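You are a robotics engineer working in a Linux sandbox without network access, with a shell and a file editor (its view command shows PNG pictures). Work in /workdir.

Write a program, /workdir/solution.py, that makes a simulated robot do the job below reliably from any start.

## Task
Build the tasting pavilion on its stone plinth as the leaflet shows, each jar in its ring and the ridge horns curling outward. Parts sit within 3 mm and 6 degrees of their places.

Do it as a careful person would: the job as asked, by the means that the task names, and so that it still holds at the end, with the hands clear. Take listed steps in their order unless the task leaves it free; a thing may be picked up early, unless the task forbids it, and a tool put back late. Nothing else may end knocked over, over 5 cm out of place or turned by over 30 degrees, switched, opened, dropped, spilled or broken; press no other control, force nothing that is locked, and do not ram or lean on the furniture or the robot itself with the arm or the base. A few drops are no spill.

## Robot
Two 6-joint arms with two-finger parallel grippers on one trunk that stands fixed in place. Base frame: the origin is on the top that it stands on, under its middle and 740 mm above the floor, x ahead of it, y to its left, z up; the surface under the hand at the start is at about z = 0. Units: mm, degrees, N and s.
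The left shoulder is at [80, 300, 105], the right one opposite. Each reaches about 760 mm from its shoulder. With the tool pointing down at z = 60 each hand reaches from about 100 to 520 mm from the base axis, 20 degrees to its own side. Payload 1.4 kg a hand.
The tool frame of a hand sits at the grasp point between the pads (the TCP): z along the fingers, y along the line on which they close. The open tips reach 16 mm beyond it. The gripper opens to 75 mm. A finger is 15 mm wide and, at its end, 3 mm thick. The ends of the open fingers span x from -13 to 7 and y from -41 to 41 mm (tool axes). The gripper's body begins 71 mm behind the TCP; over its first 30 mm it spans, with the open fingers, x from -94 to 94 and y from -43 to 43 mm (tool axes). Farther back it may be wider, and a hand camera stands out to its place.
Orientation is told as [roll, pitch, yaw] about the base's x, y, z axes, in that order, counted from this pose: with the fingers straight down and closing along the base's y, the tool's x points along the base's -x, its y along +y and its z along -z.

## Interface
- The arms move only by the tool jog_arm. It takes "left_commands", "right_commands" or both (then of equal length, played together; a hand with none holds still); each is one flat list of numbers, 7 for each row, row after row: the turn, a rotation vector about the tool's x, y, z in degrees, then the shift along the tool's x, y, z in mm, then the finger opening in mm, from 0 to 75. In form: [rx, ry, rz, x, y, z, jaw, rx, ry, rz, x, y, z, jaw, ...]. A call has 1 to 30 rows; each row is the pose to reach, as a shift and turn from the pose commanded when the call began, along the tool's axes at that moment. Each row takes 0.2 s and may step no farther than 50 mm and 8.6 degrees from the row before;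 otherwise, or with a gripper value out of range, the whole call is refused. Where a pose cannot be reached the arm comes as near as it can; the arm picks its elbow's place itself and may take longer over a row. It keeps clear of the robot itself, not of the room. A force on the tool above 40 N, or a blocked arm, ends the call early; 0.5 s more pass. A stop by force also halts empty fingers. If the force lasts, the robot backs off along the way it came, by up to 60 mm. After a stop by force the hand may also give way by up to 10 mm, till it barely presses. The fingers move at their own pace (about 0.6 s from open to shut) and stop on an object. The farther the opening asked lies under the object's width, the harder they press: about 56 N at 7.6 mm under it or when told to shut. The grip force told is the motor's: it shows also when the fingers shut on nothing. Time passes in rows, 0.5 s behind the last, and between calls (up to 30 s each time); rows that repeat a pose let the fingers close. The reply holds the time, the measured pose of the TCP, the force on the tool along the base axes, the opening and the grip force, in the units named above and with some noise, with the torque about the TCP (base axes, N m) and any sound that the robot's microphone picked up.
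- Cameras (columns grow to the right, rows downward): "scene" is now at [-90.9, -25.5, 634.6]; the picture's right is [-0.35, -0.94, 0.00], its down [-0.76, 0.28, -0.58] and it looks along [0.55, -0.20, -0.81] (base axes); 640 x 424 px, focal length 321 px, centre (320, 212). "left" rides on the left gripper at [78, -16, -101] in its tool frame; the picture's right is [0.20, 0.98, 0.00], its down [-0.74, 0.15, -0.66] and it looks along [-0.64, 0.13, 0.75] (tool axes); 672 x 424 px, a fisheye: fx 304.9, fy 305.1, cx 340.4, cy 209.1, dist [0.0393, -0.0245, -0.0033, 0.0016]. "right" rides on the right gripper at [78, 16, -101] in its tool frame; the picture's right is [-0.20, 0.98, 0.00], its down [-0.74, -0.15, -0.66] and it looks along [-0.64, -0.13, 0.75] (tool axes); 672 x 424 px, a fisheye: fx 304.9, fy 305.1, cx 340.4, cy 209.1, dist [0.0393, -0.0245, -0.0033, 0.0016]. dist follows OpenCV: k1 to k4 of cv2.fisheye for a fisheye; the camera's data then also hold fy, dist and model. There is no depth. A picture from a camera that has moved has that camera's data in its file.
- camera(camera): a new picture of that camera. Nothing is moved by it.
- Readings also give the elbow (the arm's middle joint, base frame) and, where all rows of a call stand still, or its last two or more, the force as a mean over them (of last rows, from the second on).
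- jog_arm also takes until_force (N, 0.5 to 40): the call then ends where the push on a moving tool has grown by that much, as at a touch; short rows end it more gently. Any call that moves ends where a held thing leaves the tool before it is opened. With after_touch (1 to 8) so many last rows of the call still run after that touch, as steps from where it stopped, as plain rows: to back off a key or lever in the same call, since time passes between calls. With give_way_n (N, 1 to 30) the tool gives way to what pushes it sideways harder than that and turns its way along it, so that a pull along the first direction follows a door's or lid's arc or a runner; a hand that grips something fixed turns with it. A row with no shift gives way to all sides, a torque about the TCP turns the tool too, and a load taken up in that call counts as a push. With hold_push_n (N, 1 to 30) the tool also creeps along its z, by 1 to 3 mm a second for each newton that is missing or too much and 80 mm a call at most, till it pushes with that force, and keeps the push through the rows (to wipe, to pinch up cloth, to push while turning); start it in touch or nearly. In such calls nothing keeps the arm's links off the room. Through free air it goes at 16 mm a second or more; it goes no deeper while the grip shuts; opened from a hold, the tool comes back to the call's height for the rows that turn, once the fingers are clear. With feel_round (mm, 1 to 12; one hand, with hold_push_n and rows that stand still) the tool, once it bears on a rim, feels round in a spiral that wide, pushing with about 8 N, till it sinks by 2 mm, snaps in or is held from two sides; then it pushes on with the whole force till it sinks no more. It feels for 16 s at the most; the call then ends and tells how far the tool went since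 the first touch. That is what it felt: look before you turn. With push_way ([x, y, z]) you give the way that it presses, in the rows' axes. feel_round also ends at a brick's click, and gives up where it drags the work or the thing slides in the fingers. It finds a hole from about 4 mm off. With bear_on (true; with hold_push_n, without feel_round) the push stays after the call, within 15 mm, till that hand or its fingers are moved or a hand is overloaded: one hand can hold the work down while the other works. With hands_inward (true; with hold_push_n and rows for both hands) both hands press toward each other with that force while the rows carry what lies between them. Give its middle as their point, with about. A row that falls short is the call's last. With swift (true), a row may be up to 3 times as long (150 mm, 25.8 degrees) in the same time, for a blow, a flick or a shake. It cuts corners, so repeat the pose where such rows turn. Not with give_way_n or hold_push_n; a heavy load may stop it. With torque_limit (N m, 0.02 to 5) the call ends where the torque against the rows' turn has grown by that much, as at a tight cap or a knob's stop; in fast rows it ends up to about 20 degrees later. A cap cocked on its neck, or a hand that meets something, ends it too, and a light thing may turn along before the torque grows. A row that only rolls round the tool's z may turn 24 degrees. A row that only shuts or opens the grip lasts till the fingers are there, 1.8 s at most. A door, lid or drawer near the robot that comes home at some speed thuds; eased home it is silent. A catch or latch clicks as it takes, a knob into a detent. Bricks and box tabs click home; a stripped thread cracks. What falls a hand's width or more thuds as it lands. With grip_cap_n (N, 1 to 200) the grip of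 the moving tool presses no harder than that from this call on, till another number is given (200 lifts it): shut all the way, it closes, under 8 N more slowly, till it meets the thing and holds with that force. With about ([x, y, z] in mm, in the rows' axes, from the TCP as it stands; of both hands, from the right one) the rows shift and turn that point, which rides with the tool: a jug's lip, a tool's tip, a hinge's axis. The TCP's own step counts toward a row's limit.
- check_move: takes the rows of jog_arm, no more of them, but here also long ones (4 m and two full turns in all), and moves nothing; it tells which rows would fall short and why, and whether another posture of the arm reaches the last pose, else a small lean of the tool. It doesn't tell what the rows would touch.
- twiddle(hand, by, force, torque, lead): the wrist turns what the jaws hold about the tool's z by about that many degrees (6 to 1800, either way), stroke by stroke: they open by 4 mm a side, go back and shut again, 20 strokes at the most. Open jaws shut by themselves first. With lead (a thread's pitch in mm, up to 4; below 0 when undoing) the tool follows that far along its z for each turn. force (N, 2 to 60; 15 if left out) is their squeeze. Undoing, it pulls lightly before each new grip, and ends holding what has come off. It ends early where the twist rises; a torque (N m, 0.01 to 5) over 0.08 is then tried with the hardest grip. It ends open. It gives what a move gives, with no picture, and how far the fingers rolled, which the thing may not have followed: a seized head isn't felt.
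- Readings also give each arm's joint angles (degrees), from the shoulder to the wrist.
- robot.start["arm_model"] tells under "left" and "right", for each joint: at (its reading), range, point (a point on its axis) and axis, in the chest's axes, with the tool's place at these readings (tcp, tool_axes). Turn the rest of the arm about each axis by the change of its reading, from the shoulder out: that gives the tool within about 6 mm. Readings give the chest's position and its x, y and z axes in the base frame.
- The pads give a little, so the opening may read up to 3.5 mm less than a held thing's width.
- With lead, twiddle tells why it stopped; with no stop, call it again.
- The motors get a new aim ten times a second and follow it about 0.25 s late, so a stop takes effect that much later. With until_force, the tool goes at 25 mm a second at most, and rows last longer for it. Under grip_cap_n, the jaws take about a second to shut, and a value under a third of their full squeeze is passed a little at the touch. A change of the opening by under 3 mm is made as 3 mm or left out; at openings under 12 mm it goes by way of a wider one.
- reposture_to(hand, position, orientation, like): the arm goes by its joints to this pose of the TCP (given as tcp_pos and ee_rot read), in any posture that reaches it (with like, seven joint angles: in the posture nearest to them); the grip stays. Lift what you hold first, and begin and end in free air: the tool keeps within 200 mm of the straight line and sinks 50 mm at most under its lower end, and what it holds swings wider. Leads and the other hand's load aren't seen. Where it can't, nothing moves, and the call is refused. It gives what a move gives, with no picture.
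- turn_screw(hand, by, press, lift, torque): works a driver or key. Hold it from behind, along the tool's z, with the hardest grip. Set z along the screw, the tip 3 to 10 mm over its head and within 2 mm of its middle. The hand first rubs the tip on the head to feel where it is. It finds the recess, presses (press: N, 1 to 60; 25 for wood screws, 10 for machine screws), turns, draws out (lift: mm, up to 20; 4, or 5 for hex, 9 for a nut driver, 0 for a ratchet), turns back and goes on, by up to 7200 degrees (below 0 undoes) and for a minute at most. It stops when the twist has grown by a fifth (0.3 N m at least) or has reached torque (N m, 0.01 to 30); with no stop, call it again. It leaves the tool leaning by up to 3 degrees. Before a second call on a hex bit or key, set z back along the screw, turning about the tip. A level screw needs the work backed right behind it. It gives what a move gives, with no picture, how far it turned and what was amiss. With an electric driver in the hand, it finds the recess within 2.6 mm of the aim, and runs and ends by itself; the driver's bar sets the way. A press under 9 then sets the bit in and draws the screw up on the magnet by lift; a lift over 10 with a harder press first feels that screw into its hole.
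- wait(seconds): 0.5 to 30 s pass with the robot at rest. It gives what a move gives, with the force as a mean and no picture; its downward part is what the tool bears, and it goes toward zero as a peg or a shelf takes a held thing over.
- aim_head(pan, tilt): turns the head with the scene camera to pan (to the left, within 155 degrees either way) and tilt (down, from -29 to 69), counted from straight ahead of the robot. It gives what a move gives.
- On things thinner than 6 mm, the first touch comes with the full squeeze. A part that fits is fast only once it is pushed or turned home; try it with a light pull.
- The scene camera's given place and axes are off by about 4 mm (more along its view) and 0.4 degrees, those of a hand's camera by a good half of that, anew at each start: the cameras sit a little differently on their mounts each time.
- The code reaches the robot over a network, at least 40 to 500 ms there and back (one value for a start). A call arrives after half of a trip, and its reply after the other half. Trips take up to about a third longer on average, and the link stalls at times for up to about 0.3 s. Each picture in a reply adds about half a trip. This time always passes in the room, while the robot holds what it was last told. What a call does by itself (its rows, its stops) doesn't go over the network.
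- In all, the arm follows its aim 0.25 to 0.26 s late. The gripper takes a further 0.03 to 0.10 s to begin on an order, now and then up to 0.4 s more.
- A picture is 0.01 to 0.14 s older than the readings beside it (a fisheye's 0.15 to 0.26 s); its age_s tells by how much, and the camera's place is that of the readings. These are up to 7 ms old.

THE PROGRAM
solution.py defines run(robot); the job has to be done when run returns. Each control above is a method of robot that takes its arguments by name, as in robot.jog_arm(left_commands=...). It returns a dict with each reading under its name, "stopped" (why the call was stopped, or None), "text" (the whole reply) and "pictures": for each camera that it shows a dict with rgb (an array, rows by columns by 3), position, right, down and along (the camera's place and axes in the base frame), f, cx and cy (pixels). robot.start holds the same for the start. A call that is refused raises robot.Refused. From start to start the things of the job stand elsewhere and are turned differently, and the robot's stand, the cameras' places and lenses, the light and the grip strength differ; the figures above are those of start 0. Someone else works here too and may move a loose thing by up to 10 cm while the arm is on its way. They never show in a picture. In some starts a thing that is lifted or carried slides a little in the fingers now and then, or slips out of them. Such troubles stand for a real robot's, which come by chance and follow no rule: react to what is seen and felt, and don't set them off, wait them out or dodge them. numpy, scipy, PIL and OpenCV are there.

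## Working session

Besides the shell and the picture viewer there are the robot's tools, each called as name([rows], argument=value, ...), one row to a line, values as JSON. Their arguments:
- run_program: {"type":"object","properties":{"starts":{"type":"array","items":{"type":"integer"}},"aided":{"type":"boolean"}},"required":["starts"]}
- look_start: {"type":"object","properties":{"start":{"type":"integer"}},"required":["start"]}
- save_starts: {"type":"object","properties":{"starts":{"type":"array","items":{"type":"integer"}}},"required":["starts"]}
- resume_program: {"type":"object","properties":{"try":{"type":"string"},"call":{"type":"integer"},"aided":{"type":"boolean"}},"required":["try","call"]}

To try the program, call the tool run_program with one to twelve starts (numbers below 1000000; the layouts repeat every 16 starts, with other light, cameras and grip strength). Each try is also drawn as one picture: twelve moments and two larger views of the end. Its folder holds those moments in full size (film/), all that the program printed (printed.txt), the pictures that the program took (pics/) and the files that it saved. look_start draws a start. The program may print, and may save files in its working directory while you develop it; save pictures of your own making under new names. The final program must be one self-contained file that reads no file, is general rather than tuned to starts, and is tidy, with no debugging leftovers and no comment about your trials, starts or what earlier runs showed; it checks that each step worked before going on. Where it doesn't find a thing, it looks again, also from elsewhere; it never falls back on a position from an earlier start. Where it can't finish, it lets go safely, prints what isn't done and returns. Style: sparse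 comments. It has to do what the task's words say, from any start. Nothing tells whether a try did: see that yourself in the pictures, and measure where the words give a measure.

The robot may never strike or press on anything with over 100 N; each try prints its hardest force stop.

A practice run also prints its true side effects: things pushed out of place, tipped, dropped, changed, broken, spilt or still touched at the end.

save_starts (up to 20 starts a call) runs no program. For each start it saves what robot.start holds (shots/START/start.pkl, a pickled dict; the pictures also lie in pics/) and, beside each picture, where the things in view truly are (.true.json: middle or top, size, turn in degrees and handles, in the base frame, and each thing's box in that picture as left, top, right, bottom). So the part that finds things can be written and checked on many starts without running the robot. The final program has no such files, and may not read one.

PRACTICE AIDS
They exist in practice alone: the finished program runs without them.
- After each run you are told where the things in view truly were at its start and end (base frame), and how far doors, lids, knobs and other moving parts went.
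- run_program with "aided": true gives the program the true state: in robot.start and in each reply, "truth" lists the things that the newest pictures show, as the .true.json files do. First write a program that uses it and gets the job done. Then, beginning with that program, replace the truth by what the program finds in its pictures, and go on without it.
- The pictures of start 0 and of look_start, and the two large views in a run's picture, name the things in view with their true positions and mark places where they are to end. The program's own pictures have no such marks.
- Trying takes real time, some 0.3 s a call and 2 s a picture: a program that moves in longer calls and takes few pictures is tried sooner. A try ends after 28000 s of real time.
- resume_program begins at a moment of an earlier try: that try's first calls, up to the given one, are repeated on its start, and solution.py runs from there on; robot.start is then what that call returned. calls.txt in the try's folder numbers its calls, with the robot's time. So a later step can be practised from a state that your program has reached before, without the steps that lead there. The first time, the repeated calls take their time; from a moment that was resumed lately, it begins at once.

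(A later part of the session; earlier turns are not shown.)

```bash
cd /workdir; cat src/g_*.py src/h_*.py
```

```text
# ---------------------------------------------------------------- moving

def goals(world, kind):
    plinth = world.plinth
    top = SLAB + SHOULDER
    if kind in ('red jar', 'green jar'):
        return [Seat(plinth, shift(HALL, 27 if kind == 'red jar' else -27, SLAB), 7)]
    if kind == 'post':
        return [Seat(plinth, shift(x, y, SLAB), 22) for x, y in SOCKETS]
    if kind == 'long beam':
        return [Seat(plinth, shift(HALL + x, 0, top), 24.5, (0, 2, 4, 6)) for x in (48, -48)]
    if kind == 'short beam':
        return [Seat(plinth, shift(HALL, y, top + 12) @ turn(Z, 90), 12.5) for y in (-70, 70)]
    if kind == 'wide roof':
        return [Seat(plinth, shift(HALL, 0, top + 24 - EAVE), EAVE + 1)]
    if kind == 'steep roof':
        return [Seat(world.all('wide roof')[0], shift(z=POCKET), 13)]
    if kind == 'horn':
        return [Seat(world.all('steep roof')[0], turn(Z, a) @ shift(0, -24, RIDGE), 11, (0, 3, 6)) for a in (0, 180)]
    return [Slot(plinth, shift(-82.4, 0, SLAB), 7.5, (21, 23))]


class Hands:
    def __init__(self, world):
        self.world, self.robot, self.plan = world, world.robot, Planner(world)

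    def sync(self, arm):
        """Ties the robot's own command to the present pose, from which the rows are counted."""
        arm.aim, T = arm.q, arm.chain(arm.q)[5]
        angles = Rotation.from_matrix((T @ DOWN)[:3, :3]).as_euler('xyz', degrees=True)
        self.world.read(self.robot.reposture_to(hand=arm.name, position=place_of(T).tolist(),
                                                orientation=angles.tolist()))

    @staticmethod
    def commands(arm, start, rows):
        steps = amount(inv(arm.chain(start)[5]) @ arm.chain(rows)[5])
        rows = np.c_[steps[:, 3:], steps[:, :3], np.full(len(rows), arm.opening)]
        return {arm.name + '_commands': rows.ravel().tolist()}

    def jog(self, arm, rows):
        """Afterwards the rows are counted from where the arm has got to, which takes up its sag."""
        for k in range(0, len(rows), 24):
            part = np.array(rows[k:k + 24])
            reply = self.robot.jog_arm(**self.commands(arm, arm.aim, part))
            self.world.read(reply)
            arm.aim = part[-1]
            if reply['stopped'] or abs(arm.aim - arm.q).max() > 6:
                arm.aim = arm.q
                raise Trouble(str(reply['stopped'] or 'the arm fell short'))
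        arm.aim = arm.q

    def follow(self, arm, path, step=32.):
        """Runs through joint angles, slower where things are near and with a halt at each corner."""
        rows, load = [], arm.held and (arm.held.shape, arm.held.local)
        for a, b in zip([arm.aim] + path[1:], path[1:]):
            q = np.vstack([a, between(a, b, .5)])
            T = arm.chain(q)[5]
            moves = amount(inv(T[:-1]) @ T[1:])
            gaps = np.repeat(self.plan.clearance(arm, q[::4], arm.jaw, load=load, within=30.), 4)[:len(moves)]
            pace = np.maximum(norm(moves[:, :3], axis=1), norm(moves[:, 3:], axis=1) * 4.5)
            time = np.r_[0, np.cumsum(pace / np.clip(gaps * 1.1, 7, step) + 1e-6)]
            count = int(np.ceil(time[-1]))
            shares = np.interp(np.arange(1, count + 1) * time[-1] / count, time, np.linspace(0, 1, len(q)))
            rows += list(a + (b - a) * shares[:, None]) + [b]
        self.jog(arm, rows)

    def go(self, arm, q, margin=MARGIN, short=0.):
        """Travels to the joint angles, or till the tool is `short` of its goal."""
        path = self.plan.path(arm, q, max(arm.jaw, arm.opening), margin)
        goal = place_of(arm.pose(q))
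        while short and len(path) > 1:
            steps = between(path[-2], path.pop(), 1.)
            far = steps[norm(place_of(arm.pose(steps)) - goal, axis=1) > short]
            if len(far):
                path.append(far[-1])
                break
        self.follow(arm, path)

    def reach(self, arm, T, short=0.):
        q, room = arm.solve(T)
        if room < -.5:
            raise Trouble('out of reach')
        if norm(amount(inv(arm.pose()) @ T) * (1, 1, 1, 3, 3, 3)) > 20:
            self.go(arm, q, short=short)
        elif not short:
            self.glide(arm, T, step=4.)

    def park(self, arm):
        q = PARKS[arm.name]
        if abs(arm.q - q).max() > 3:
            self.go(arm, q)

    def glide(self, arm, *goals, step=5., partly=False):
        """Moves the tool along straight lines; with `partly`, as far as the joints allow."""
        poses = [arm.pose(arm.aim)]
        for goal in goals:
            move = amount(inv(poses[-1]) @ goal)
            count = max(1, int(np.ceil(max(norm(move[:3]), 3 * norm(move[3:])) / step)))
            poses += list(poses[-1] @ motion(np.outer(np.arange(1, count + 1) / count, move)))
        q, room = arm.solve(np.array(poses[1:] + poses[-1:]))
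        reached = np.minimum.accumulate(room) > -1
        if not (partly or reached.all()):
            raise Trouble('out of reach')
        self.jog(arm, q[reached])

    def grip(self, arm, opening):
        if opening != arm.opening:
            arm.opening = float(opening)
            self.jog(arm, [arm.aim] * 4)


# ---------------------------------------------------------------- the job

STEPS = ('red jar', 'green jar', 'post', 'long beam', 'short beam', 'wide roof', 'steep roof', 'horn', 'sign')


def misfit(kind, pose, wanted):
    """Distance and angle between two poses of a part, whichever way round it fits."""
    count = 360 if 'jar' in kind else FOLDS.get(kind, 2)
    middle = shift(*SHAPES[kind].middle)
    off = amount(inv(wanted @ turn(Z, np.arange(count) * 360 / count) @ middle) @ pose @ middle)
    best = off[norm(off[:, 3:], axis=1).argmin()]
    return np.array([norm(best[:3]), norm(best[3:])])


class Builder:
    def __init__(self, robot):
        self.world = World(robot)
        self.hands = Hands(self.world)
        self.plan = self.hands.plan
        self.placed, self.missing = {}, {}

    def survey(self):
        world, hands, pictures = self.world, self.hands, self.world.robot.start['pictures']
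        views = [world.picture(world.head, pictures['scene'])]
        for arm in world.arms:
            world.fit_fingers(world.picture(arm, pictures[arm.name]))
            hands.sync(arm)
            hands.follow(arm, [arm.q, np.r_[arm.q[0], PARKS[arm.name][1:]]])
        views.append(world.picture(world.head))
        for arm in world.arms:
            hands.follow(arm, [arm.q, PARKS[arm.name]])
        views.append(world.picture(world.head))
        for body in world.bodies:
            if body.local is None:
                world.find(body, views)
        world.map_table(views)

    def calibrate(self, arm, targets):
        """Looks at the targets from the postures whose errors are least known."""
        world = self.world
        for k, target in enumerate(targets):
            point = carry(target.pose(), target.shape.middle[None])[0]
            q, _ = self.plan.vantages(arm, point, (200, 250, 300, 340), tilts=range(0, 70, 12))
            q = q[abs(q[:, 4] - 90) < 50]
            gaps = self.plan.clearance(arm, q, 75., within=(70., 52., 32.)[min(k, 2)])
            margin = max(gaps.max(initial=0) - 2, 30)
            q = RANDOM.permutation(q[gaps > margin])[:40]
            if len(q):
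                merit = [arm.doubt(angles, target) for angles in q] if k else -abs(q[:, 4:] - (90, 0)).sum(1)
                with suppress(NoPath):
                    self.hands.go(arm, q[np.argmax(merit)], min(margin, 50))
                    view = world.look(arm, [target])
                    if k < 3:
                        world.fit_fingers(view)
        self.hands.park(arm)

    # ------------------------------------------------------------ finding things again

    def overlook(self, point, *without):
        """A view of a point from above by a free hand, if one can get there."""
        world, hands = self.world, self.hands
        for arm in sorted(world.arms, key=lambda arm: abs(point[1] - 300 * arm.side) + RANDOM.normal(0, 100)):
            q, eyes = self.plan.vantages(arm, point, (230, 280, 330), tilts=range(0, 50 if point[2] < 30 else 100, 12))
            for i in RANDOM.permutation(len(q))[:0 if arm.held else 80]:
                if self.plan.clearance(arm, q[i], arm.jaw, within=36.)[0] > 35 and world.shows(eyes[i], point, *without):
                    with suppress(Trouble):
                        hands.go(arm, q[i], 25.)
                        return world.look(arm, without)

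    def guesses(self, body, near):
        """Places at which to look for a thing, the likeliest first."""
        world = self.world
        for within in 170., 900.:
            for arm in world.arms:
                with suppress(Trouble):
                    self.hands.park(arm)
            if world.find(body, [world.look(world.head)], near, within, fallen=True):
                place, body.local = place_of(body.pose()), None
                yield place
            yield near
        yield from sorted(itertools.product((170, 360, 550), range(-660, 340, 190), [0]), key=lambda p: norm(p - near))

    def regain(self, body, near, seat=None):
        """Finds a thing that was moved or has fallen, unless it is in the seat after all."""
        world = self.world
        self.placed.pop(body, None)
        arm = min(world.arms, key=lambda arm: norm(place_of(arm.pose()) - near))
        if seat and seat.parent:
            body.put(seat.parent, seat.local, IN_SEAT)
            body.depth = seat.depth
            for _ in range(2):
                view = self.overlook(carry(body.pose(), body.shape.middle[None])[0], body)
                if view and view.matches[body].used:
                    return
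        body.parent = body.local = None
        if world.find(body, [world.look(arm)], near, 130., fallen=True):
            return
        for place in self.guesses(body, near):
            view = self.overlook(np.array([place[0], place[1], 10.]))
            if view and world.find(body, [view], place, 200., fallen=True):
                return
        raise Lost(f'the {body.kind} was not found')

    def take_stock(self):
        """Finds what has slipped from a hand or was missed at its place."""
        for arm in self.world.arms:
            body = arm.held
            if body and not self.holding(arm, body.grip):
                print(f'the {body.kind} has slipped from the fingers')
                seat = body.bound_for
                near = place_of(body.pose())
                self.missing[body] = near, seat if seat and norm(place_of(seat.pose()) - near) < 40 else None
                arm.held = body.grip = body.parent = body.local = None
        for body in list(self.missing):
            self.regain(body, *self.missing[body])
            del self.missing[body]
        if not any(arm.held for arm in self.world.arms):
            self.review()

    def review(self):
        """Looks over the table for things that have been moved, and returns those that it finds anew."""
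        world, moved = self.world, []
        view = world.look(world.head)
        for body, match in view.matches.items():
            if body.parent is None and match.size > 20 and not match.used and body.local[2, 2] > .9:
                was = body.local
                if world.find(body, [view], place_of(was), 130.):
                    moved.append(body)
                else:
                    body.put(None, was, 3 * ON_TABLE)
        return moved

    # ------------------------------------------------------------ one part

    def watch(self, body, hold):
        """Checks that the part lies where the hand is going."""
        matches = self.world.look(hold.arm, [body, body.root()]).matches
        match = matches[body]
        if match.size > 15 and not match.used:
            raise Missing(body if matches[body.root()].used else body.root())
        if (misfit(body.kind, body.pose(), hold.seat.pose()) > 8).any():
            raise Trouble(f'the {body.kind} has moved')
        hold.seat = body.seat()
        return match.used

    def take(self, body, hold):
        hands, arm, grip = self.hands, hold.arm, hold.grip
        hands.park(self.world.other(arm))
        hands.grip(arm, grip.opening)
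        for short in 90., 0.:
            hands.reach(arm, hold.clear(), short)
            seen = self.watch(body, hold)
        try:
            hands.glide(arm, hold.clear(.4), step=4.)
            if not (self.watch(body, hold) or seen):
                raise Missing(body)
            hands.glide(arm, hold.tool(), step=3.)
            for _ in range(3):
                if norm(place_of(hold.tool()) - place_of(arm.pose())) > (.8 if body.kind == 'horn' else 1.5):
                    hands.glide(arm, hold.clear(.3), hold.tool(), step=3.)
            if carry(body.pose(), body.shape.corners)[:, 2].max() < 10:
                hands.glide(arm, shift(z=-2.8) @ hold.tool(), step=2.)
            local = inv(arm.pose()) @ body.pose()
            hands.grip(arm, 0)
            if not self.holding(arm, grip):
                raise Trouble(f'the fingers missed the {body.kind}')
        except Trouble:
            hands.grip(arm, grip.opening)
            hands.glide(arm, hold.clear(), partly=True)
            raise
        nominal = inv(hold.fold @ grip.pose)
        slide = amount(inv(PADS) @ local @ inv(nominal) @ PADS) * (1, 0, 1, 0, 1, 0)
        sd = (1.2, 1.2, 1.2, 5, 2.5, 3) if body.kind == 'horn' and grip.width > 10 else IN_HAND
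        body.put(arm, PADS @ motion(slide) @ inv(PADS) @ nominal, sd, PADS)
        arm.held, body.grip = body, Grip(inv(body.local), grip.width, grip.opening)
        body.bound_for = hold.seat
        self.placed.pop(body, None)
        self.lift(body, hold)
        self.world.look(arm, [body])
        body.grip.pose = inv(body.local)

    def lift(self, body, hold):
        """Draws the part out of the seat from where it is, till the readings show it clear."""
        arm, clear = hold.arm, hold.seat.depth + HOVER
        for extra in 0, 6, 12:
            height = self.offset(body, hold, 0)[1]
            if height > clear + 2:
                return
            way = hold.seat.way(hold.lean, np.linspace(height, clear + RUN_UP + extra, 4))
            self.hands.glide(arm, *way[1:] @ inv(way[0]) @ arm.pose(), step=4., partly=True)
        if self.offset(body, hold, 0)[1] < clear - 1:
            raise Lost(f'the {body.kind} does not come free')

    @staticmethod
    def holding(arm, grip):
        return max(grip.width - 5.5, 1.8) < arm.jaw < grip.width + 3.5

    def inspect(self, body, hold, source):
        """Looks at the part in the hand and at its seat, and tells whether the part showed."""
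        base = hold.seat.parent and hold.seat.parent.root()
        matches = self.world.look(source, [body, hold.seat.parent, base]).matches
        if base and matches[base].size > 100 and not matches[base].used and base in self.review():
            raise Trouble(f'the {base.kind} has moved')
        slid = amount(inv(PADS) @ body.local @ body.grip.pose @ PADS)
        body.grip.pose = inv(body.local)
        if norm(slid[:3]) > 3 or norm(slid[3:]) > 4:
            self.plan.check(body, hold)
            if hold.cost == np.inf:
                raise Trouble(f'the {body.kind} slid in the fingers')
        return matches[body].used

    @staticmethod
    def offset(body, hold, height):
        """How far the part's foot is beside its way into the seat, and how high it is."""
        foot = body.shape.corners[body.shape.corners[:, 2] < 3]
        wanted, higher = hold.seat.way(hold.lean, [height, height + 1])
        off = carry(inv(wanted) @ body.pose(), foot) - carry(hold.fold, foot)
        up = unit(place_of(inv(wanted) @ higher))
        return norm(off - np.outer(off @ up, up), axis=1).max(), height + (off @ up).mean()

    def peer(self, body, hold):
        """Lets the other hand's camera look across the line of sight of this one's."""
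        world, arm = self.world, self.world.other(hold.arm)
        point = carry(body.pose(), body.shape.middle[None] * (1, 1, .5))[0]
        q, eyes = self.plan.vantages(arm, point, (170, 220, 280, 340, 420))
        sight, own = unit(point - place_of(eyes)), unit(point - place_of(hold.arm.eye()))
        merit = abs(sight @ own) + norm(point - place_of(eyes), axis=1) / 400 + abs(sight[:, 2] + .3) / 2
        load, tries = carry(body.pose(), body.shape.cloud), 0
        for i in np.argsort(merit + RANDOM.normal(0, .04, len(q)))[:200]:
            centres, radii = (np.concatenate(part) for part in zip(*arm.spheres(q[i])))
            if self.plan.clearance(arm, q[i], arm.jaw, within=26.)[0] < 25 or (cdist(load, centres) - radii).min() < 25:
                continue
            if world.shows(eyes[i], point, body):
                tries += 1
                with suppress(NoPath):
                    self.hands.go(arm, q[i])
                    try:
                        return self.inspect(body, hold, arm)
                    finally:
                        self.hands.park(arm)
                if tries > 2:
                    return

    def wiggle(self, body, hold, height):
        """Presses the part lightly into its seat while circling and twisting it a little."""
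        angles = np.arange(1, 17) * np.pi / 4
        twist = min(4., 115 / norm(body.shape.corners[body.shape.corners[:, 2] < 3], axis=1).max())
        part = hold.seat.way(hold.lean, height)
        sway = shift(1.5 * np.cos(angles), 1.5 * np.sin(angles)) @ turn(Z, twist * np.sin(angles / 2))
        self.hands.glide(hold.arm, *part @ sway @ inv(part) @ hold.tool(height), hold.tool(height), step=6.)

    def give(self, body, hold):
        world, hands, arm, seat = self.world, self.hands, hold.arm, hold.seat
        top, entered = seat.depth + HOVER, max(seat.depth - 7, 0)
        body.bound_for = seat
        hands.park(world.other(arm))
        for short in 60., 0.:
            hands.reach(arm, hold.tool(top + RUN_UP), short)
            self.inspect(body, hold, arm)
        try:
            if seat.parent:
                hands.glide(arm, hold.tool(top + 3), step=3.)
                self.inspect(body, hold, world.head)
                self.inspect(body, hold, arm)
                self.peer(body, hold)
            for _ in range(6):
                if self.offset(body, hold, top)[0] < (.5 if seat.parent else 2):
                    break
                hands.glide(arm, hold.tool(top + RUN_UP), hold.tool(top), step=3.)
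            hands.glide(arm, *hold.tool(np.linspace(top, entered, 3)[1:]), step=2.5)
            caught = .55 * seat.depth + .45 * entered
            if seat.parent and self.offset(body, hold, entered)[1] > caught:
                self.wiggle(body, hold, entered)
            if self.offset(body, hold, entered)[1] > caught:
                raise Jammed(f'the {body.kind} did not go in')
            hands.glide(arm, *hold.tool(np.linspace(entered, -.8, 3)[1:]), step=2.5)
            for _ in range(2):
                if self.offset(body, hold, 0)[1] > .4:
                    hands.glide(arm, hold.tool(-1.5), step=2.5)
            if seat.parent:
                arm.strain()
                world.look(arm, [body, seat.parent])
                if self.offset(body, hold, 0)[1] > max(2.5, .3 * seat.depth):
                    raise Jammed(f'the {body.kind} did not go home')
        except Trouble:
            if self.holding(arm, body.grip):
                self.lift(body, hold)
            arm.unsettle()
            raise
        self.release(body, hold)

    def release(self, body, hold):
        hands, arm, seat = self.hands, hold.arm, hold.seat
        hands.grip(arm, hold.grip.opening)
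        arm.held = body.grip = None
        sd = IN_SEAT if seat.parent else ON_TABLE * ((6, 6, 1, 1, 1, 20) if isinstance(seat, Tipple) else 1)
        body.put(seat.parent, seat.local @ hold.fold, sd)
        body.depth = seat.depth
        self.missing[body] = place_of(body.pose()), body.seat()
        if isinstance(seat, (Slot, Tipple)):
            hands.glide(arm, hold.last(), step=2., partly=True)
        hands.glide(arm, hold.clear(.3), hold.clear(), step=4., partly=True)
        arm.unsettle()
        for source in arm, self.world.head:
            match = self.world.look(source, [body]).matches[body]
            if match.used and match.size > 12:
                del self.missing[body]
                return

    def sits(self, body, seat):
        return body.known() and not body.grip and (misfit(body.kind, body.pose(), seat.pose()) < (2.6, 5.5)).all()

    def choose(self, kind, goal, regrip):
        """The part of this kind that is easiest to bring, with its route."""
        options = []
        for body in sorted(self.world.all(kind), key=lambda body: body.grip is None):
            if body.grip:
                with suppress(Trouble):
                    if not regrip:
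                        return body, self.plan.route(body, [goal])
                return body, self.plan.route(body, self.plan.stops(body))
            if body not in self.placed:
                with suppress(Trouble):
                    holds = self.plan.route(body, [goal])
                    astray = body.parent is not None and body.parent is not self.world.rack
                    options.append((sum(hold.cost + LEG for hold in holds) - 99 * astray, len(options), body, holds))
        if not options:
            raise Trouble(f'no way to bring the {kind}')
        return min(options)[2:]

    def fill(self, kind, goal):
        """Brings a part to its place, starting afresh from what is seen after each trouble."""
        troubles, failures = 0, self.plan.failures
        failures.clear()
        for _ in range(30):
            body = hold = None
            try:
                self.take_stock()
                for body in self.world.all(kind):
                    if self.sits(body, goal):
                        self.placed[body] = goal
                        return
                body, (take, give, *_) = self.choose(kind, goal, regrip=troubles > 3)
                hold = take or give
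                if take:
                    self.take(body, take)
                    failures[take.arm, take.grip] += .5
                    troubles = 0
                else:
                    self.give(body, give)
            except Lost:
                raise
            except Trouble as trouble:
                print(f'{trouble}; trying again')
                troubles += 1
                if isinstance(trouble, Missing):
                    self.missing[trouble.body] = place_of(trouble.body.pose()), trouble.body.seat()
                elif hold:
                    failures[hold.arm, hold.grip] += 1
                if isinstance(trouble, Jammed):
                    body.loosen(.2)
        raise Lost(f'the {kind} would not go into its place')

    def prepare(self):
        world = self.world
        self.survey()
        for body in world.bodies:
            if not body.known() and body is not world.leaflet:
                self.regain(body, np.array([350., -150, 0]))
        right, left = world.arms
        self.calibrate(right, [world.plinth] * 4 + [world.rack, world.all('wide roof')[0], world.plinth])
        self.calibrate(left, [world.rack, world.plinth] * 3)

    def build(self):
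        for kind in STEPS:
            for goal in goals(self.world, kind):
                self.fill(kind, goal)
        for arm in self.world.arms:
            self.hands.park(arm)
```

```bash
cd /workdir; cat src/c_*.py src/e_*.py
```

```text
# ---------------------------------------------------------------- robot model

LIMITS = np.array([[-148, 173], [-88, 118], [2, 175], [-88, 88], [2, 178], [-118, 118]], float)
MOUNTS = {'right': motion([78.4, 16, -100.9, -29.53, -36.3, 96.8]),
          'left': motion([77.1, -17, -100.4, -34.35, -27.99, 74.7])}
FINGER = np.array([[(-68.8, 3.2, -56.6), (6.4, 3.2, -54), (6.4, 24.7, -54), (-68.8, 5.2, -56.6)],
                   [(-30.8, 1, -14), (6.2, 1, -12.7), (6.2, 7.5, -12.7), (-30.8, 3, -14)],
                   [(-6.3, -.4, 13.6), (6.1, -.4, 14), (6.1, 2.9, 14), (-6.3, 1.6, 13.6)]])
FINGERS = {1: Shape([Loft('dark', FINGER, plain=(0,))], 1.5),
           -1: Shape([Loft('dark', (FINGER * [1, -1, 1])[:, ::-1], plain=(0,))], 1.5)}
PALM = Shape([Loft('dark', [rect(112, 100, z, -44) for z in (-100, -50)])], 30)


def beads(a, b, radius, gap):
    """Spheres (x, y, z, radius) strung from a to b."""
    count = int(np.ceil(norm(np.subtract(a, b)) / gap)) + 1
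    return np.c_[np.linspace(a, b, count), np.broadcast_to(np.linspace(*np.resize(radius, 2), count), count)]


def finger_beads():
    outline = [(7, 3, -54), (7, 1, 15), (-7, 1, 15), (-28, 1.5, -5), (-45, 3, -24), (-63, 4, -39), (-80, 5, -47), (-96, 6, -52)]
    lines = list(zip(outline, outline[1:]))
    lines += [((7, 3, 15), (7, 8, -12)), ((7, 8, -12), (7, 25, -54)), ((-3, 3, 15), (-12, 6, -12)),
              ((-12, 6, -12), (-25, 17, -54)), ((-28, 3, -12), (-55, 10, -54)), ((-3, 1, 15), (-35, 3, -54))]
    return np.vstack([beads(a, b, 0, 6) for a, b in lines])


def hand_beads(side):
    rails = [beads((x, -33, z), (x, 33, z), 14, 14) for x in range(-87, 0, 14) for z in (-72, -86)]
    return np.vstack(rails + [beads((-85, -30, -101), (-85, 30, -101), 14, 15),
                              beads((-44, 0, -100), (-44, 0, -166), 35, 18),
                              beads((-15, 0, -121), (70, -8 * side, -121), 14, 12),
                              beads((87, -16 * side, -110), (91, -16 * side, -116), 21, 10)])


FINGER_BEADS = finger_beads()
LINK_BEADS = [beads((0, 0, 20), (18, 0, 105), (40, 50), 25),
              np.vstack([beads((0, 0, 40), (0, 0, 200), 38, 25), beads((0, 0, 225), (0, 0, 264), 60, 40)]),
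              np.vstack([beads((0, 0, 15), (60, 0, 60), 60, 40), beads((60, 0, 60), (245, 0, 60), 42, 30)]),
              np.vstack([beads((45, 0, -74), (80, 0, -74), 37, 18), beads((30, 0, -15), (60, 0, -40), 36, 20)]),
              beads((0, 0, 0), (0, 0, -20), 36, 20)]
MAST = np.vstack([beads((0, 0, 15), (0, 0, 65), 58, 25), beads((0, 0, 90), (-170, 0, 620), 32, 30)])


class Filter:
    """Covariance of all estimated errors. Each member owns a slot and takes its corrections."""

    def __init__(self):
        self.P, self.members = np.zeros((0, 0)), []

    def add(self, member, cov):
        member.filter, member.slot = self, slice(len(self.P), len(self.P) + len(cov))
        self.P = block_diag(self.P, cov)
        self.members.append(member)

    def forget(self, slot, cov, keep=0.):
        self.P[slot] *= keep
        self.P[:, slot] *= keep
        self.P[slot, slot] += (1 - keep ** 2) * cov

    def widen(self, member, block):
        J = np.zeros((6, len(self.P)))
        J[:, member.slot] = block
        return J

    def update(self, A, S, seen, information):
        B = self.P @ A.T
        change = B @ np.linalg.solve(S, seen)
        self.P = self.P - B @ information @ np.linalg.solve(np.eye(6) + S @ information, B.T)
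        self.P = (self.P + self.P.T) / 2
        for member in self.members:
            member.correct(change[member.slot])


class Arm:
    """Joint angles q are the motors' own; `error` leads from them to where the arm truly is."""
    JOINTS, SAG, BASE, LENGTHS, TOOL, MOUNT, LOCAL = (
        slice(0, 6), slice(6, 9), slice(9, 14), slice(14, 16), slice(16, 19), slice(19, 25), slice(25, 31))
    DOUBT = np.array([.8, .8, 1, 2, 2, 4, .1, .15, .4, 30, 30, 30, .35, .5, .5, .5, 1.5, 1, 1.5,
                      2, 2, 3.5, .3, .3, .3, .4, .4, .4, .15, .15, .15])

    def __init__(self, name, kalman):
        self.name, self.side = name, 1 if name == 'left' else -1
        self.error, self.limits = np.zeros(31), LIMITS.copy()
        if name == 'left':
            self.limits[0] = -LIMITS[0, ::-1]
        self.hand = hand_beads(self.side)
        self.hull = np.array([(x, y, z) for x, z in ((-95, -70), (-7, 15)) for y in (-2, 2)] + [(100, 0, -105)])
        self.q = self.aim = self.held = None
        self.jaw = self.opening = 75.
        self.tints = []
        kalman.add(self, np.diag(self.DOUBT ** 2))
        self.passing = slice(self.slot.stop - 6, self.slot.stop)

    def correct(self, change):
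        self.error = self.error + change

    def moved(self, q):
        if self.q is not None:
            self.unsettle(np.exp(-abs(q - self.q).max() / 40))
        self.q = q

    def unsettle(self, keep=0.):
        """Forgets the part of the error that belongs to one posture or to a push on the hand."""
        self.error[self.LOCAL] *= keep
        self.filter.forget(self.passing, np.diag(self.DOUBT[self.LOCAL] ** 2), keep)

    def anchor(self):
        """Where the arm starts, the place of its tool is read about right."""
        A = adjoint(inv(self.pose())) @ self.jacobian()
        self.filter.update(A, A @ self.filter.P @ A.T + 5 * np.eye(6), np.zeros(6), np.diag([99., 99, 99, 0, 0, 0]))

    def strain(self):
        """A wrist that is pushed gives way more than its motors tell."""
        self.filter.P[self.passing, self.passing] += np.diag((4 * self.DOUBT[self.LOCAL]) ** 2)

    def chain(self, q, base=np.zeros(5), lengths=np.zeros(2)):
        q, b, l = (np.moveaxis(np.asarray(v, float), -1, 0) for v in (q, base, lengths))
        column = shift(60 + b[0], 300 * self.side + b[1], b[2]) @ turn(X, b[3]) @ turn(Y, b[4]) @ turn(Z, q[0])
        upper = column @ shift(20, 0, 105) @ turn(Y, q[1])
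        fore = upper @ shift(0, 0, 264 + l[0]) @ turn(Y, q[2] - 90)
        wrist = fore @ shift(245 + l[1], 0, 60) @ turn(Y, q[3] - 90)
        neck = wrist @ shift(0, 0, -74) @ turn(X, 90 - q[4])
        return [column, upper, fore, wrist, neck, neck @ turn(Z, -q[5]) @ shift(-44, 0, -166.3) @ DOWN]

    def links(self, q, error=None):
        e = self.error if error is None else error
        column, upper, fore, wrist, neck, tool = self.chain(q)
        weights = ((place_of(upper) + place_of(fore)) / 2, (place_of(fore) + place_of(wrist)) / 2,
                   place_of(wrist), place_of(wrist @ shift(60, 0, -74)), place_of(tool @ shift(-40, 0, -110)))
        loads = list(zip(weights, (.015, .01, .004, .004, .008)))
        torque = np.stack([sum(w * ((p - place_of(joint)) * column[..., :3, 0]).sum(-1) for p, w in loads[k:])
                           for k, joint in enumerate((upper, fore, wrist))], -1)
        q = q + e[..., self.JOINTS]
        q[..., 1:4] += torque * e[..., self.SAG]
        out = self.chain(q, e[..., self.BASE], e[..., self.LENGTHS])
        out[5] = out[5] @ shift(*np.moveaxis(e[..., self.TOOL], -1, 0)) @ motion(e[..., self.LOCAL])
        return out

    def pose(self, q=None, error=None):
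        return self.links(self.q if q is None else q, error)[5]

    def eye(self, q=None, error=None):
        e = self.error if error is None else error
        return self.pose(q, e) @ MOUNTS[self.name] @ motion(e[..., self.MOUNT])

    def jacobian(self, which=None, q=None):
        T = (which or self.pose)(q, self.error + np.vstack([np.zeros(31), np.eye(31) * .001]))
        return self.filter.widen(self, amount(T[1:] @ inv(T[0])).T / .001)

    def doubt(self, q, body):
        """How little is known of where the tool is beside the body."""
        A = adjoint(inv(self.pose(q))) @ (self.jacobian(q=q) - body.jacobian())
        return np.sqrt(np.diag(A @ self.filter.P @ A.T) @ [1, 1, 1, 4, 4, 4])

    def angles(self, T, offsets=0.):
        """Joint angles at which the pose reads T, and the degrees left to the nearest limit."""
        z = T[..., :3, 2]
        w = place_of(T) - 44 * T[..., :3, 0] - 166.3 * z - [60, 300 * self.side, 105]
        swing = np.arctan2(w[..., 1], w[..., 0])
        c, s = np.cos(swing), np.sin(swing)
        pitch = np.arctan2(-z[..., 0] * c - z[..., 1] * s, -z[..., 2])
        lean = np.arcsin(np.clip(z[..., 1] * c - z[..., 0] * s, -1, 1))
        r, h = np.hypot(w[..., 0], w[..., 1]) - 20 + 74 * np.sin(pitch), w[..., 2] + 74 * np.cos(pitch)
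        fore = np.hypot(245, 60)
        bend = np.arccos(np.clip((r * r + h * h - 264 ** 2 - fore ** 2) / (2 * 264 * fore), -1, 1))
        shoulder = np.arctan2(r, h) - np.arctan2(fore * np.sin(bend), 264 + fore * np.cos(bend))
        elbow = bend + np.arctan2(60, 245)
        rest = inv(turn(Z, np.degrees(swing)) @ turn(Y, np.degrees(pitch)) @ turn(X, np.degrees(lean))) @ T @ DOWN
        q = np.degrees(np.stack([swing, shoulder, elbow, np.pi + pitch - shoulder - elbow, np.pi / 2 - lean,
                                 -np.arctan2(rest[..., 1, 0], rest[..., 0, 0])], -1)) - offsets
        room = np.minimum(q - self.limits[:, 0], self.limits[:, 1] - q).min(-1)
        singular = [np.degrees(bend) - 14, 70 - abs(np.degrees(lean)), (np.hypot(w[..., 0], w[..., 1]) - 45) / 3]
        return q, np.min([room, *singular], 0)

    def solve(self, goal, rounds=2):
        """Joint angles at which the tool truly is at the goal."""
        q, room = self.angles(goal, self.error[self.JOINTS])
        for _ in range(rounds):
            q, room = self.angles(self.chain(q)[5] @ inv(self.pose(q)) @ goal)
        return q, room

    def gripper(self, opening):
        fingers = [(FINGER_BEADS + [0, opening / 2, 0, 0]) * [1, s, 1, 1] for s in (1, -1)]
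        return np.vstack(fingers + [self.hand])

    def spheres(self, q=None, opening=None):
        groups = LINK_BEADS + [self.gripper(self.jaw if opening is None else opening)]
        return [(carry(T, g[:, :3]), g[:, 3]) for T, g in zip(self.links(self.q if q is None else q), groups)]


class Head:
    DOUBT = np.array([4, 4, 7, .5, .5, .5])

    def __init__(self, kalman):
        self.name, self.given, self.error, self.tints = 'scene', SAME, np.zeros(6), []
        kalman.add(self, np.diag(self.DOUBT ** 2))

    def correct(self, change):
        self.error = self.error + change

    def eye(self):
        return self.given @ motion(self.error)

    def jacobian(self, which=None):
        return self.filter.widen(self, adjoint(self.eye()))


class Body:
    """A thing on the table, on another body or in a hand."""

    def __init__(self, kind, kalman):
        self.kind, self.shape = kind, SHAPES[kind]
        self.parent = self.local = self.grip = self.bound_for = None
        self.depth = RACKED[kind][1] if kind in RACKED else 12
        kalman.add(self, np.zeros((6, 6)))

    def put(self, parent, local, sd, about=None):
        """Sets the pose within the parent; sd is given in the parent's frame `about`."""
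        self.parent, self.local, self.looks = parent, local, 0
        about = shift(*place_of(local)) if about is None else about
        self.filter.forget(self.slot, spread(np.array(sd), inv(local) @ about))

    def nudge(self):
        """Covariance of a push on the table, a wobble in a seat or a slide in the fingers."""
        about = SAME if isinstance(self.parent, Arm) else shift(*place_of(self.local))
        sd = [5, 5, 0, 0, 0, max(4, 250 / self.shape.radius)] if self.parent is None else [1.5, 1.5, 3, 3, 3, 3]
        if isinstance(self.parent, Arm):
            sd = [5, 1.5, 5, 8, 9, 3] if self.kind == 'horn' else [5, .3, 5, .1, 9, .1]
        return spread(np.array(sd), inv(self.local) @ about)

    def loosen(self, share=1.):
        self.filter.P[self.slot, self.slot] += share * self.nudge()
        self.looks = 0

    def correct(self, change):
        if self.local is not None:
            self.local = self.local @ motion(change)

    def pose(self):
        return self.parent.pose() @ self.local if self.parent else self.local

    def jacobian(self):
        own = self.filter.widen(self, adjoint(self.pose()))
        return own + self.parent.jacobian() if self.parent else own

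    def root(self):
        return self.parent.root() if isinstance(self.parent, Body) else self

    def seat(self):
        if isinstance(self.parent, Body):
            return Seat(self.parent, self.local, self.depth)
        return Seat(None, self.pose(), 12)

    def known(self):
        return self.local is not None and (not isinstance(self.parent, Body) or self.parent.known())


# ---------------------------------------------------------------- what is where

ON_TABLE = np.array([1, 1, .05, .03, .03, 1])
IN_SEAT = np.array([.6, .6, .2, .6, .6, 2.5])
IN_HAND = np.array([.7, .35, .7, .25, 1.2, .25])


class World:
    def __init__(self, robot):
        self.robot, self.filter = robot, Filter()
        self.arms = [Arm(name, self.filter) for name in ('right', 'left')]
        self.head = Head(self.filter)
        kinds = ['plinth', 'rack', 'leaflet', 'wide roof', 'steep roof', 'red jar', 'green jar', 'sign']
        kinds += ['long beam', 'short beam', 'horn'] * 2 + ['post'] * 4
        self.bodies = [Body(kind, self.filter) for kind in kinds]
        self.plinth, self.rack, self.leaflet = self.bodies[:3]
        for kind, (seats, _) in RACKED.items():
            for body, seat in zip(self.all(kind), seats):
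                body.put(self.rack, seat, IN_SEAT)
        self.table = np.ones(GRID.shape[:2], bool)
        self.read(robot.start)
        for arm in self.arms:
            arm.anchor()

    def all(self, kind):
        return [body for body in self.bodies if body.kind == kind]

    def other(self, arm):
        return self.arms[arm is self.arms[0]]

    def read(self, reply):
        self.reply = reply
        for arm in self.arms:
            T = shift(*reply[arm.name + '_tcp_pos'])
            T[:3, :3] = Rotation.from_euler('xyz', reply[arm.name + '_ee_rot'], degrees=True).as_matrix()
            arm.moved(arm.angles(T @ DOWN)[0])
            arm.jaw = reply[arm.name + '_grip_width']

    def shapes(self, *without):
        return [(body.shape, body.pose()) for body in self.bodies if body.known() and body not in without]

    def wall(self):
        """Nothing is known of the room behind the farthest thing, so the arms stay short of it."""
        return max([600.] + [carry(T, shape.corners)[:, 0].max() + (0 if shape is self.leaflet.shape else 80)
                             for shape, T in self.shapes(*(arm.held for arm in self.arms))])

    def on_table(self, points):
        cells = ((points[..., :2] - GRID[0, 0]) / CELL).astype(int).clip(0, np.array(GRID.shape[:2]) - 1)
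        return self.table[cells[..., 0], cells[..., 1]]

    def map_table(self, views):
        """The table is what looks like it all around the robot, and whatever that encloses."""
        bare = cv2.erode(np.uint8(Evidence(views, self.shapes()).plane('table', 0) > .3), np.ones((5, 5)))
        _, labels, stats, _ = cv2.connectedComponentsWithStats(bare)
        cells = np.argwhere(labels == 1 + stats[1:, cv2.CC_STAT_AREA].argmax())
        self.table = cv2.fillConvexPoly(bare * 0, cv2.convexHull(cells[:, ::-1].astype(np.int32)), 1) > 0

    def gap(self, points, within, without=()):
        """Distance of each point from the nearest thing."""
        out = np.array(np.broadcast_to(within, len(points)), float)
        for shape, T in self.shapes(*without):
            near = np.flatnonzero(abs(points - carry(T, shape.middle[None])).max(1) < shape.radius + out)
            if len(near):
                out[near] = shape.distance(carry(inv(T), points[near]), out[near])
        return out

    def shows(self, eye, point, *without):
        """Whether no thing stands between an eye and a point."""
        return not any(shape.hides(place_of(inv(T) @ eye), carry(inv(T), point[None]), 14) for shape, T in self.shapes(*without))

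    def picture(self, source, picture=None):
        picture = picture or self.robot.camera(camera=source.name)['pictures'][source.name]
        T = shift(*picture['position'])
        T[:3, :3] = Rotation.from_matrix(np.transpose([picture[k] for k in ('right', 'down', 'along')])).as_matrix()
        if source is not self.head:
            source.moved(source.angles(T @ inv(MOUNTS[source.name]))[0])
        else:
            if norm(amount(inv(source.given) @ T)[3:]) > 2:
                self.filter.forget(source.slot, np.diag(source.DOUBT ** 2), .9)
            source.given = T
        return View(picture, source, self.arms)

    def belief(self, view, T, jacobian, shape):
        """How a shape's pose in the view hangs on the filter's errors, and its covariance."""
        A = adjoint(inv(T)) @ (jacobian - view.source.jacobian(view.source.eye))
        noise = spread(np.repeat([.12, .05 + 6 / shape.radius], 3), shift(*shape.middle))
        return A, A @ self.filter.P @ A.T + noise

    def match(self, view, body, extra=0.):
        A, S = self.belief(view, body.pose(), body.jacobian(), body.shape)
        return Match(view, body.shape, body.pose(), S + extra, view.blockers + self.shapes(body)).fit(), A

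    def learn(self, view, match, A):
        self.filter.update(A, match.S, match.move, match.information)
        view.locate()

    def measure(self, view, body):
        """Fits the body, and tries it as nudged where it isn't as believed or where a second eye sees it held."""
        across = view.fisheye and isinstance(body.parent, Arm) and body.parent is not view.source
        if across:
            body.loosen(.03)
        match, A = self.match(view, body)
        if match.size > 12 and (across or not match.good() or match.surprise() > 4):
            again, _ = self.match(view, body, body.nudge())
            if again.good() and again.merit() > match.merit() + (.02 if across else .05) and again.surprise() < 4:
                body.loosen()
                match = again
        if match.good() and match.surprise() < 6:
            if body.parent is view.source:
                body.looks += 1
                match.discount(1 / body.looks ** 2)
            self.learn(view, match, A)
            match.used = True
        if across:
            body.looks = 3
        return match

    def look(self, source, first=(), picture=None):
        view = self.picture(source, picture)
        known = [body for body in self.bodies if body.known() and body is not self.leaflet]
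        known.sort(key=lambda body: (body not in first, body is not self.plinth, -body.shape.radius))
        view.matches = {body: self.measure(view, body) for body in known if body in first or not view.fisheye
                        or norm(place_of(body.pose()) - place_of(view.pose)) < 520}
        return view

    def fit_fingers(self, view):
        arm = view.source
        for side, shape in FINGERS.items():
            T = arm.pose() @ shift(y=side * arm.jaw / 2)
            A, S = self.belief(view, T, arm.jacobian(), shape)
            match = Match(view, shape, T, S, [(PALM, arm.pose() @ shift(z=4))]).fit()
            if match.support > .55 and match.surprise() < 5:
                self.learn(view, match, A)

    def find(self, body, views, near=None, within=160., fallen=False):
        """Looks for a thing that lies on the table, and takes the best fit if it is a good one."""
        body.parent = body.local = None
        evidence = Evidence(views, self.shapes())
        reach = np.min([norm(GRID - (60, y), axis=2) for y in (-300, 300)], 0)
        allowed = (reach < 820) & (reach > 70) & (GRID[..., 0] > 20) & (norm(GRID, axis=2) > 70)
        if near is not None:
            allowed &= norm(GRID - near[:2], axis=2) < within
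        pieces = [(body.shape, SAME)] + [(b.shape, b.local) for b in self.bodies if b.parent is body]
        found = []
        for rest, period in rests(body.kind)[:None if fallen else 1]:
            marks = leaflet_pattern() if body is self.leaflet else pattern([(s, rest @ T) for s, T in pieces])
            found += [(score, T @ rest) for score, T in evidence.candidates(marks, period, allowed)]
        if body is self.leaflet:
            if found[0][0] > .45:
                body.put(None, found[0][1], ON_TABLE)
            return body.known()
        best, vague = (0, None), ON_TABLE * [4, 4, 1, 1, 1, max(4, 250 / body.shape.radius)]
        for score, T in found:
            if score > max(.2, .6 * max(s for s, _ in found)) and self.gap(carry(T, body.shape.cloud), 5., [body]).min() > -4:
                body.put(None, T, vague)
                matches = [self.match(view, body)[0] for view in views]
                merit = score + max((m.support + m.colour for m in matches if m.good()), default=-9)
                if merit > best[0]:
                    best = merit, T
                body.local = None
        if best[1] is None:
            return False
        body.put(None, best[1], vague)
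        for view in views:
            self.measure(view, body)
        return True
```

```bash
cd /workdir; cat dev/rec.py dev/full.py dev/resume.py dev/ck.py dev/k2.py dev/k1.py dev/short.sh dev/brief.sh dev/part.sh dev/ed.py dev/g5.py dev/all6.sh dev/g6.py
```

```text
# ---- dev only
import pickle, time, traceback, io, os
np.set_printoptions(precision=2, suppress=True, linewidth=190)
LOG = []
_print, STORY = print, []
def print(*a):
    line = ' '.join(map(str, a)); STORY.append(line)
    with open('story.txt', 'a') as f: f.write(line + '\n')
    if line.startswith(('DONE', 'FAILED')): _print(line)
class Tap:
    def __init__(s, robot):
        s.r, s.start, s.Refused, s.n, s.truth, s.clock = robot, robot.start, robot.Refused, 0, robot.start.get('truth'), 0
    def __getattr__(s, name):
        def call(**kw):
            r = getattr(s.r, name)(**kw)
            s.n += 1
            s.clock = r.get('clock', s.clock)
            if name == 'camera': s.truth = r.get('truth')
            extra = [l for l in r['text'].split('\n') if not l.startswith(('left_', 'right_', 'chest', 'head', 'clock'))]
            if name == 'jog_arm' and (r.get('stopped') or any(w in r['text'] for w in ('sound', 'thud', 'short', 'heard'))): print('   NOTE', s.n, name, r['stopped'], extra)
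            return r
        return call
def state(W):
    return dict(q=[a.q for a in W.arms], jaw=[a.jaw for a in W.arms], err=[a.error.copy() for a in W.arms], head=(W.head.given, W.head.error.copy()),
                bodies=[(b.kind, b.pose() if b.known() else None, getattr(b.parent, 'kind', getattr(b.parent, 'name', None)), b.local) for b in W.bodies])
_picture = World.picture
def picture(W, source, picture=None):
    picture = picture or W.robot.camera(camera=source.name)['pictures'][source.name]
    v = _picture(W, source, picture)
    p = dict(picture); p['jpg'] = cv2.imencode('.jpg', p.pop('rgb'), [cv2.IMWRITE_JPEG_QUALITY, 95, cv2.IMWRITE_JPEG_SAMPLING_FACTOR, cv2.IMWRITE_JPEG_SAMPLING_FACTOR_444])[1]
    LOG.append(dict(n=W.robot.n, cam=source.name, pic=p, truth=W.robot.truth, pre=state(W)))
    return v
World.picture = picture
_look = World.look
def look(W, source, first=(), picture=None):
    v = _look(W, source, first, picture)
    LOG[-1]['post'] = state(W)
    print(f'    look {len(LOG)-1} n{W.robot.n} {source.name}', ' '.join(f"{b.kind[:4]}{'' if m.used else '!'}({m.size:.0f},{m.support:.2f},{m.colour:.2f},{m.surprise():.1f})" for b, m in v.matches.items() if b in first or (m.size > 20 and not m.used)))
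    return v
World.look = look
def trace(cls, name, before=None, after=None):
    f = getattr(cls, name)
    def g(s, *a, **k):
        if before: before(s, *a, **k)
        r = f(s, *a, **k)
        if after: after(s, r, *a, **k)
        return r
    setattr(cls, name, g)
def desc(h, b):
    return f"{h.arm.name[0]}{GRIPS[b.kind].index(h.grip) if h.grip in GRIPS[b.kind] else '*'}:{h.cost:.0f}{f'l{h.lean}' if h.lean else ''}@{place_of(h.seat.pose()).round()[:2]}" if h else '-'
def checkpoint(B, kind, goal):
    W = B.world; r = W.robot; reply = W.reply
    print(f'== {kind} n{r.n} t{r.clock:.0f} real{time.time() - T0:.0f}')
    W.robot = B.hands.robot = None; W.reply = None
    shapes = {id(v): ('s', k) for k, v in SHAPES.items()}
    shapes.update({id(v): ('c', k) for k, v in globals().items() if isinstance(v, type) and v.__module__ == __name__})
    class P(pickle.Pickler):
        def persistent_id(s, o): return shapes.get(id(o))
    try:
        with open(f'ck_{r.n}.pkl', 'wb') as f: P(f).dump((B, kind))
    except Exception as e: print('no checkpoint', e)
    W.robot = B.hands.robot = r; W.reply = reply
def unpickle(data):
    class U(pickle.Unpickler):
        def persistent_load(s, p): return SHAPES[p[1]] if p[0] == 's' else globals()[p[1]]
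    return U(io.BytesIO(data)).load()
T0 = time.time()
trace(Builder, 'fill', checkpoint)
trace(Builder, 'choose', None, lambda s, r, *a, **k: print('  route', ' '.join(desc(h, r[0]) for h in r[1])))
trace(Builder, 'take', None, lambda s, r, body, hold: print('  took', body.kind, hold.arm.jaw, 'in hand', amount(inv(PADS) @ body.local @ hold.fold @ hold.grip.pose @ PADS)))
trace(Builder, 'release', lambda s, body, hold: print('  release', np.array(s.offset(body, hold, 0)), s.world.reply[hold.arm.name + '_ft_force']),
      lambda s, r, body, hold: print('  put', body.kind, amount(inv(hold.seat.pose() @ hold.fold) @ body.pose())))
trace(World, 'find', None, lambda s, r, body, *a, **k: print('  find', body.kind, r and amount(body.pose())) if len(a) > 1 or not r else 0)
_offset = Builder.offset
def offset(body, hold, height):
    r = _offset(body, hold, height); print(f'      off h{height:.1f}: side {r[0]:.2f} up {r[1]:.2f}'); return r
Builder.offset = staticmethod(offset)
def dump():
    pickle.dump(LOG, open('log.pkl', 'wb'))


def run(robot):
    B = Builder(Tap(robot))
    try:
        B.prepare()
        B.build()
        print('DONE', B.world.robot.n, B.world.robot.clock, time.time() - T0)
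    except Exception:
        open('trace.txt', 'w').write(traceback.format_exc()); print('FAILED', traceback.format_exc().split('\n')[-2])
    dump()


def run(robot):
    import base64, zlib
    B, first = unpickle(zlib.decompress(base64.b85decode(CHECKPOINT)))
    B.world.robot = B.hands.robot = Tap(robot)
    B.world.robot.n = CALL
    for arm in B.world.arms:
        arm.hand, arm.hull = Arm(arm.name, Filter()).hand, Arm(arm.name, Filter()).hull
    try:
        for kind in STEPS[STEPS.index(first):]:
            for goal in goals(B.world, kind):
                if not any(b.kind == kind and B.sits(b, goal) for b in B.placed):
                    B.fill(kind, goal)
        for arm in B.world.arms:
            B.hands.park(arm)
        B.world.look(B.world.head)
        print('DONE', B.world.robot.n, B.world.robot.clock, time.time() - T0)
    except Exception:
        open('trace.txt', 'w').write(traceback.format_exc()); print('FAILED', traceback.format_exc().split('\n')[-2])
    dump()
from core import *
import built,io
def ckpt(run,s,n):
    class U(pickle.Unpickler):
        def persistent_load(s,p):return SHAPES[p[1]] if p[0]=='s' else getattr(built,p[1])
    B,kind=U(open(f'/workdir/runs/{run:03d}_start{s}/ck_{n}.pkl','rb')).load()
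    return B,B.world,B.plan
def desc(h,b):
    return f"{h.arm.name[0]}{GRIPS[b.kind].index(h.grip) if h.grip in GRIPS[b.kind] else '*'}:{h.cost:.0f}{f'l{h.lean}' if h.lean else ''}@{place_of(h.seat.pose()).round()[:2]}" if h else '-'
from ck import *
import g5
for run,s,n,kind in (16,1,621,'short beam'),(16,19,409,'short beam'),(16,20,669,'short beam'):
    B,W,P=ckpt(run,s,n)
    g=[g for g in goals(W,kind) if not any(B.sits(b,g) for b in B.placed if b.kind==kind)][0]
    b,hs=B.choose(kind,g,False);h=hs[0];arm=h.arm;print(desc(h,b),[a.q.round() for a in W.arms])
    o=W.other(arm)
    try:print('park',len(P.path(o,PARKS[o.name],75.)))
    except Trouble as e:print('park fails',g5.culprit(P,o,o.q,o.jaw,None))
    o.q=PARKS[o.name];q,room=arm.solve(h.clear())
    try:print('reach',len(P.path(arm,q,h.grip.opening)))
    except Trouble as e:print('reach fails',q.round(),room,g5.culprit(P,arm,arm.q,arm.jaw,None),g5.culprit(P,arm,q,h.grip.opening,None))
from ck import *
import g5
g5.desc=desc
for run,s,n in (16,1,886),(16,19,668):
    B,W,P=ckpt(run,s,n);b=[b for b in W.all('horn') if b not in B.placed][0]
    print(b.pose().round(2),[a.q for a in W.arms])
    g=goals(W,'horn')[1]
    for name,seat in ('here',b.seat()),('goal',g):
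        H=P.holds(b,[seat],[(a,g) for a in W.arms for g in GRIPS['horn']])
        print(' ',name,'; '.join(g5.why(P,b,h) for hs in H.values() for h in hs[:1])[:900])
#!/bin/bash
# short.sh RUNDIR : only the steps that had trouble
/workdir/dev/brief.sh $1 | sed 's/ route[^|]*|//g; s/ took[^|]*|/ T/g; s/ put |/ P/g; s/the [a-z]* [a-z]* did/did/g; s/the [a-z]* did/did/g; s/\[[^]]*\]//g; s/  */ /g' | grep -v "^== [a-z ]* n[0-9]* t[0-9]* |\( T P\)*$" | cut -c1-${2:-330} | grep .
#!/bin/bash
# brief.sh RUNDIR : the story of a run in few lines
grep -v "look \|  off \|doubt\|route - \|release\|^  File\|^    \|Traceback" /workdir/runs/$1/story.txt | sed 's/; trying again//; s/ real[0-9]*//; s/in hand//; s/  */ /g' | cut -c1-150 | uniq -c | sed 's/^ *1 //' | awk '/^==/{printf "\n"} {printf "%s |", $0} END{print ""}' | sed 's/ put [a-z ]*\[[^]]*\]/ put/g'
#!/bin/bash
# part.sh RUNDIR nCALL LINES
grep -A$3 "^==.* n$2 " /workdir/runs/$1/story.txt | grep -v "scene $" | cut -c1-130 | sed 's/[a-z]\{3,4\} \?!([^)]*)$/!/; s/  */ /g; s/off h//; s/side //; s/look \([0-9]*\) n[0-9]* \(.\)[a-z]*/L\1\2/; s/; trying again//; s/0\././g' | tr '\n' '|'; echo
import glob
def name(f):
    return glob.glob(f'/workdir/src/{f}*.py')[0] if len(f)==1 else '/workdir/'+f
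def sub(f,a,b,n=1):
    f=name(f);s=open(f).read();assert s.count(a)>=1,(f,a);open(f,'w').write(s.replace(a,b,n))
def cut(f,a,b,new):
    f=name(f);s=open(f).read();i=s.index(a);j=s.index(b,i) if b else len(s);open(f,'w').write(s[:i]+new+s[j:])
from u6 import *
def culprit(P,arm,q,opening,body):
    W=P.world;out=[]
    names=['col','upper','fore','wrist','neck','hand']
    for nm,(c,r) in zip(names,arm.spheres(q,opening)):
        if nm=='col':continue
        for b in W.bodies:
            if b is not body and b.known():
                d=b.shape.distance(carry(inv(b.pose()),c),r+20)-r;out.append((d.min(),nm+('F' if r[d.argmin()]==0 else '')+'-'+b.kind.replace(' ','')))
        out.append(((c[:,2]-r).min(),nm+'-table'));out.append(((W.wall()-c[:,0]-r).min(),nm+'-wall'))
        out.append(((cdist(c,MAST[:,:3])-MAST[:,3]-r[:,None]).min()-12,nm+'-mast'))
    d,n=min(out);c=P.clearance(arm,q,opening,[body])[0]
    return f'{c:.1f}({n if d<c+1 else "self"})'
def why(P,body,h):
    saved=body.parent,body.local;body.parent,body.local=None,h.seat.pose()
    arm=h.arm;tools=np.array([h.last(),*h.tool(np.linspace(0,h.seat.depth+HOVER+RUN_UP,4))]);q,room=arm.solve(tools)
    c=P.clearance(arm,q,h.grip.opening,[body],within=10.);i=c.argmin();s=culprit(P,arm,q[i],h.grip.opening,body)
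    body.parent,body.local=saved;P.check(body,h)
    return f'{desc(h,body)} room{room.min():.0f}@{room.argmin()} {s}@{i}'
def upto(s,last):
    W=setup(s);P=Planner(W)
    for kind in KINDS:
        if kind==last:break
        for b,g in zip(W.all(kind),goals(W,kind)):b.put(g.parent,g.local,IN_SEAT)
    return W,P
if __name__=='__main__':
  kind=sys.argv[1].replace('_',' ')
  for s in map(int,sys.argv[2:]):
    W,P=upto(s,kind);b=W.all(kind)[0]
    print(s,place_of(W.plinth.pose()),amount(b.pose()))
    for name,seat in [('here',b.seat())]+[('goal',g) for g in goals(W,kind)]:
        H=P.holds(b,[seat],[(a,g) for a in W.arms for g in GRIPS[kind]])
        print(' ',name,'; '.join(why(P,b,h) for hs in H.values() for h in hs if h.lean in(0,20))[:2500])
export OMP_NUM_THREADS=1
python -c "import core"; (python u6.py $1 0 1 2 3 4 5 6 7 & (sleep 1; python u6.py $1 8 9 10 11 12 13 14 15); wait) 2>&1 | sort -n
from g5 import *
import built
TIL=(-60,-50,-40,-30,-15,0,15,28,40,50)
built.GRIPS['sign'][:]=[Grip((0, y, z if z else above(22, tilt)), 90, tilt, 5, 6, 0) for y in (-32,-16,0,16,32) for tilt in TIL for z in (0,)]
for s in map(int,sys.argv[1:]):
    W,P=upto(s,'sign');b=W.all('sign')[0]
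    print(s,place_of(W.plinth.pose()),amount(b.pose()))
    nm=lambda h:f"{h.arm.name[0]}{(-32,-16,0,16,32)[h.number//10]}/{TIL[h.number%10]}{'f'*int(h.fold[0,0]<0)}"
    print(' here',' '.join(nm(h) for h in sorted(P.holds(b,[seat_of(b)]),key=lambda h:(h.arm.name,h.number)) if P.check(b,h)))
    for lean in (0,4,7,10,14,18):
        g=Seat(W.plinth, shift(-82.5, 0, SLAB), 8, (lean,), 2)
        print(' lean',lean,' '.join(nm(h)+f'({h.cost-lean/3:.0f})' for h in sorted(P.holds(b,[g]),key=lambda h:(h.arm.name,h.number)) if P.check(b,h)))
```

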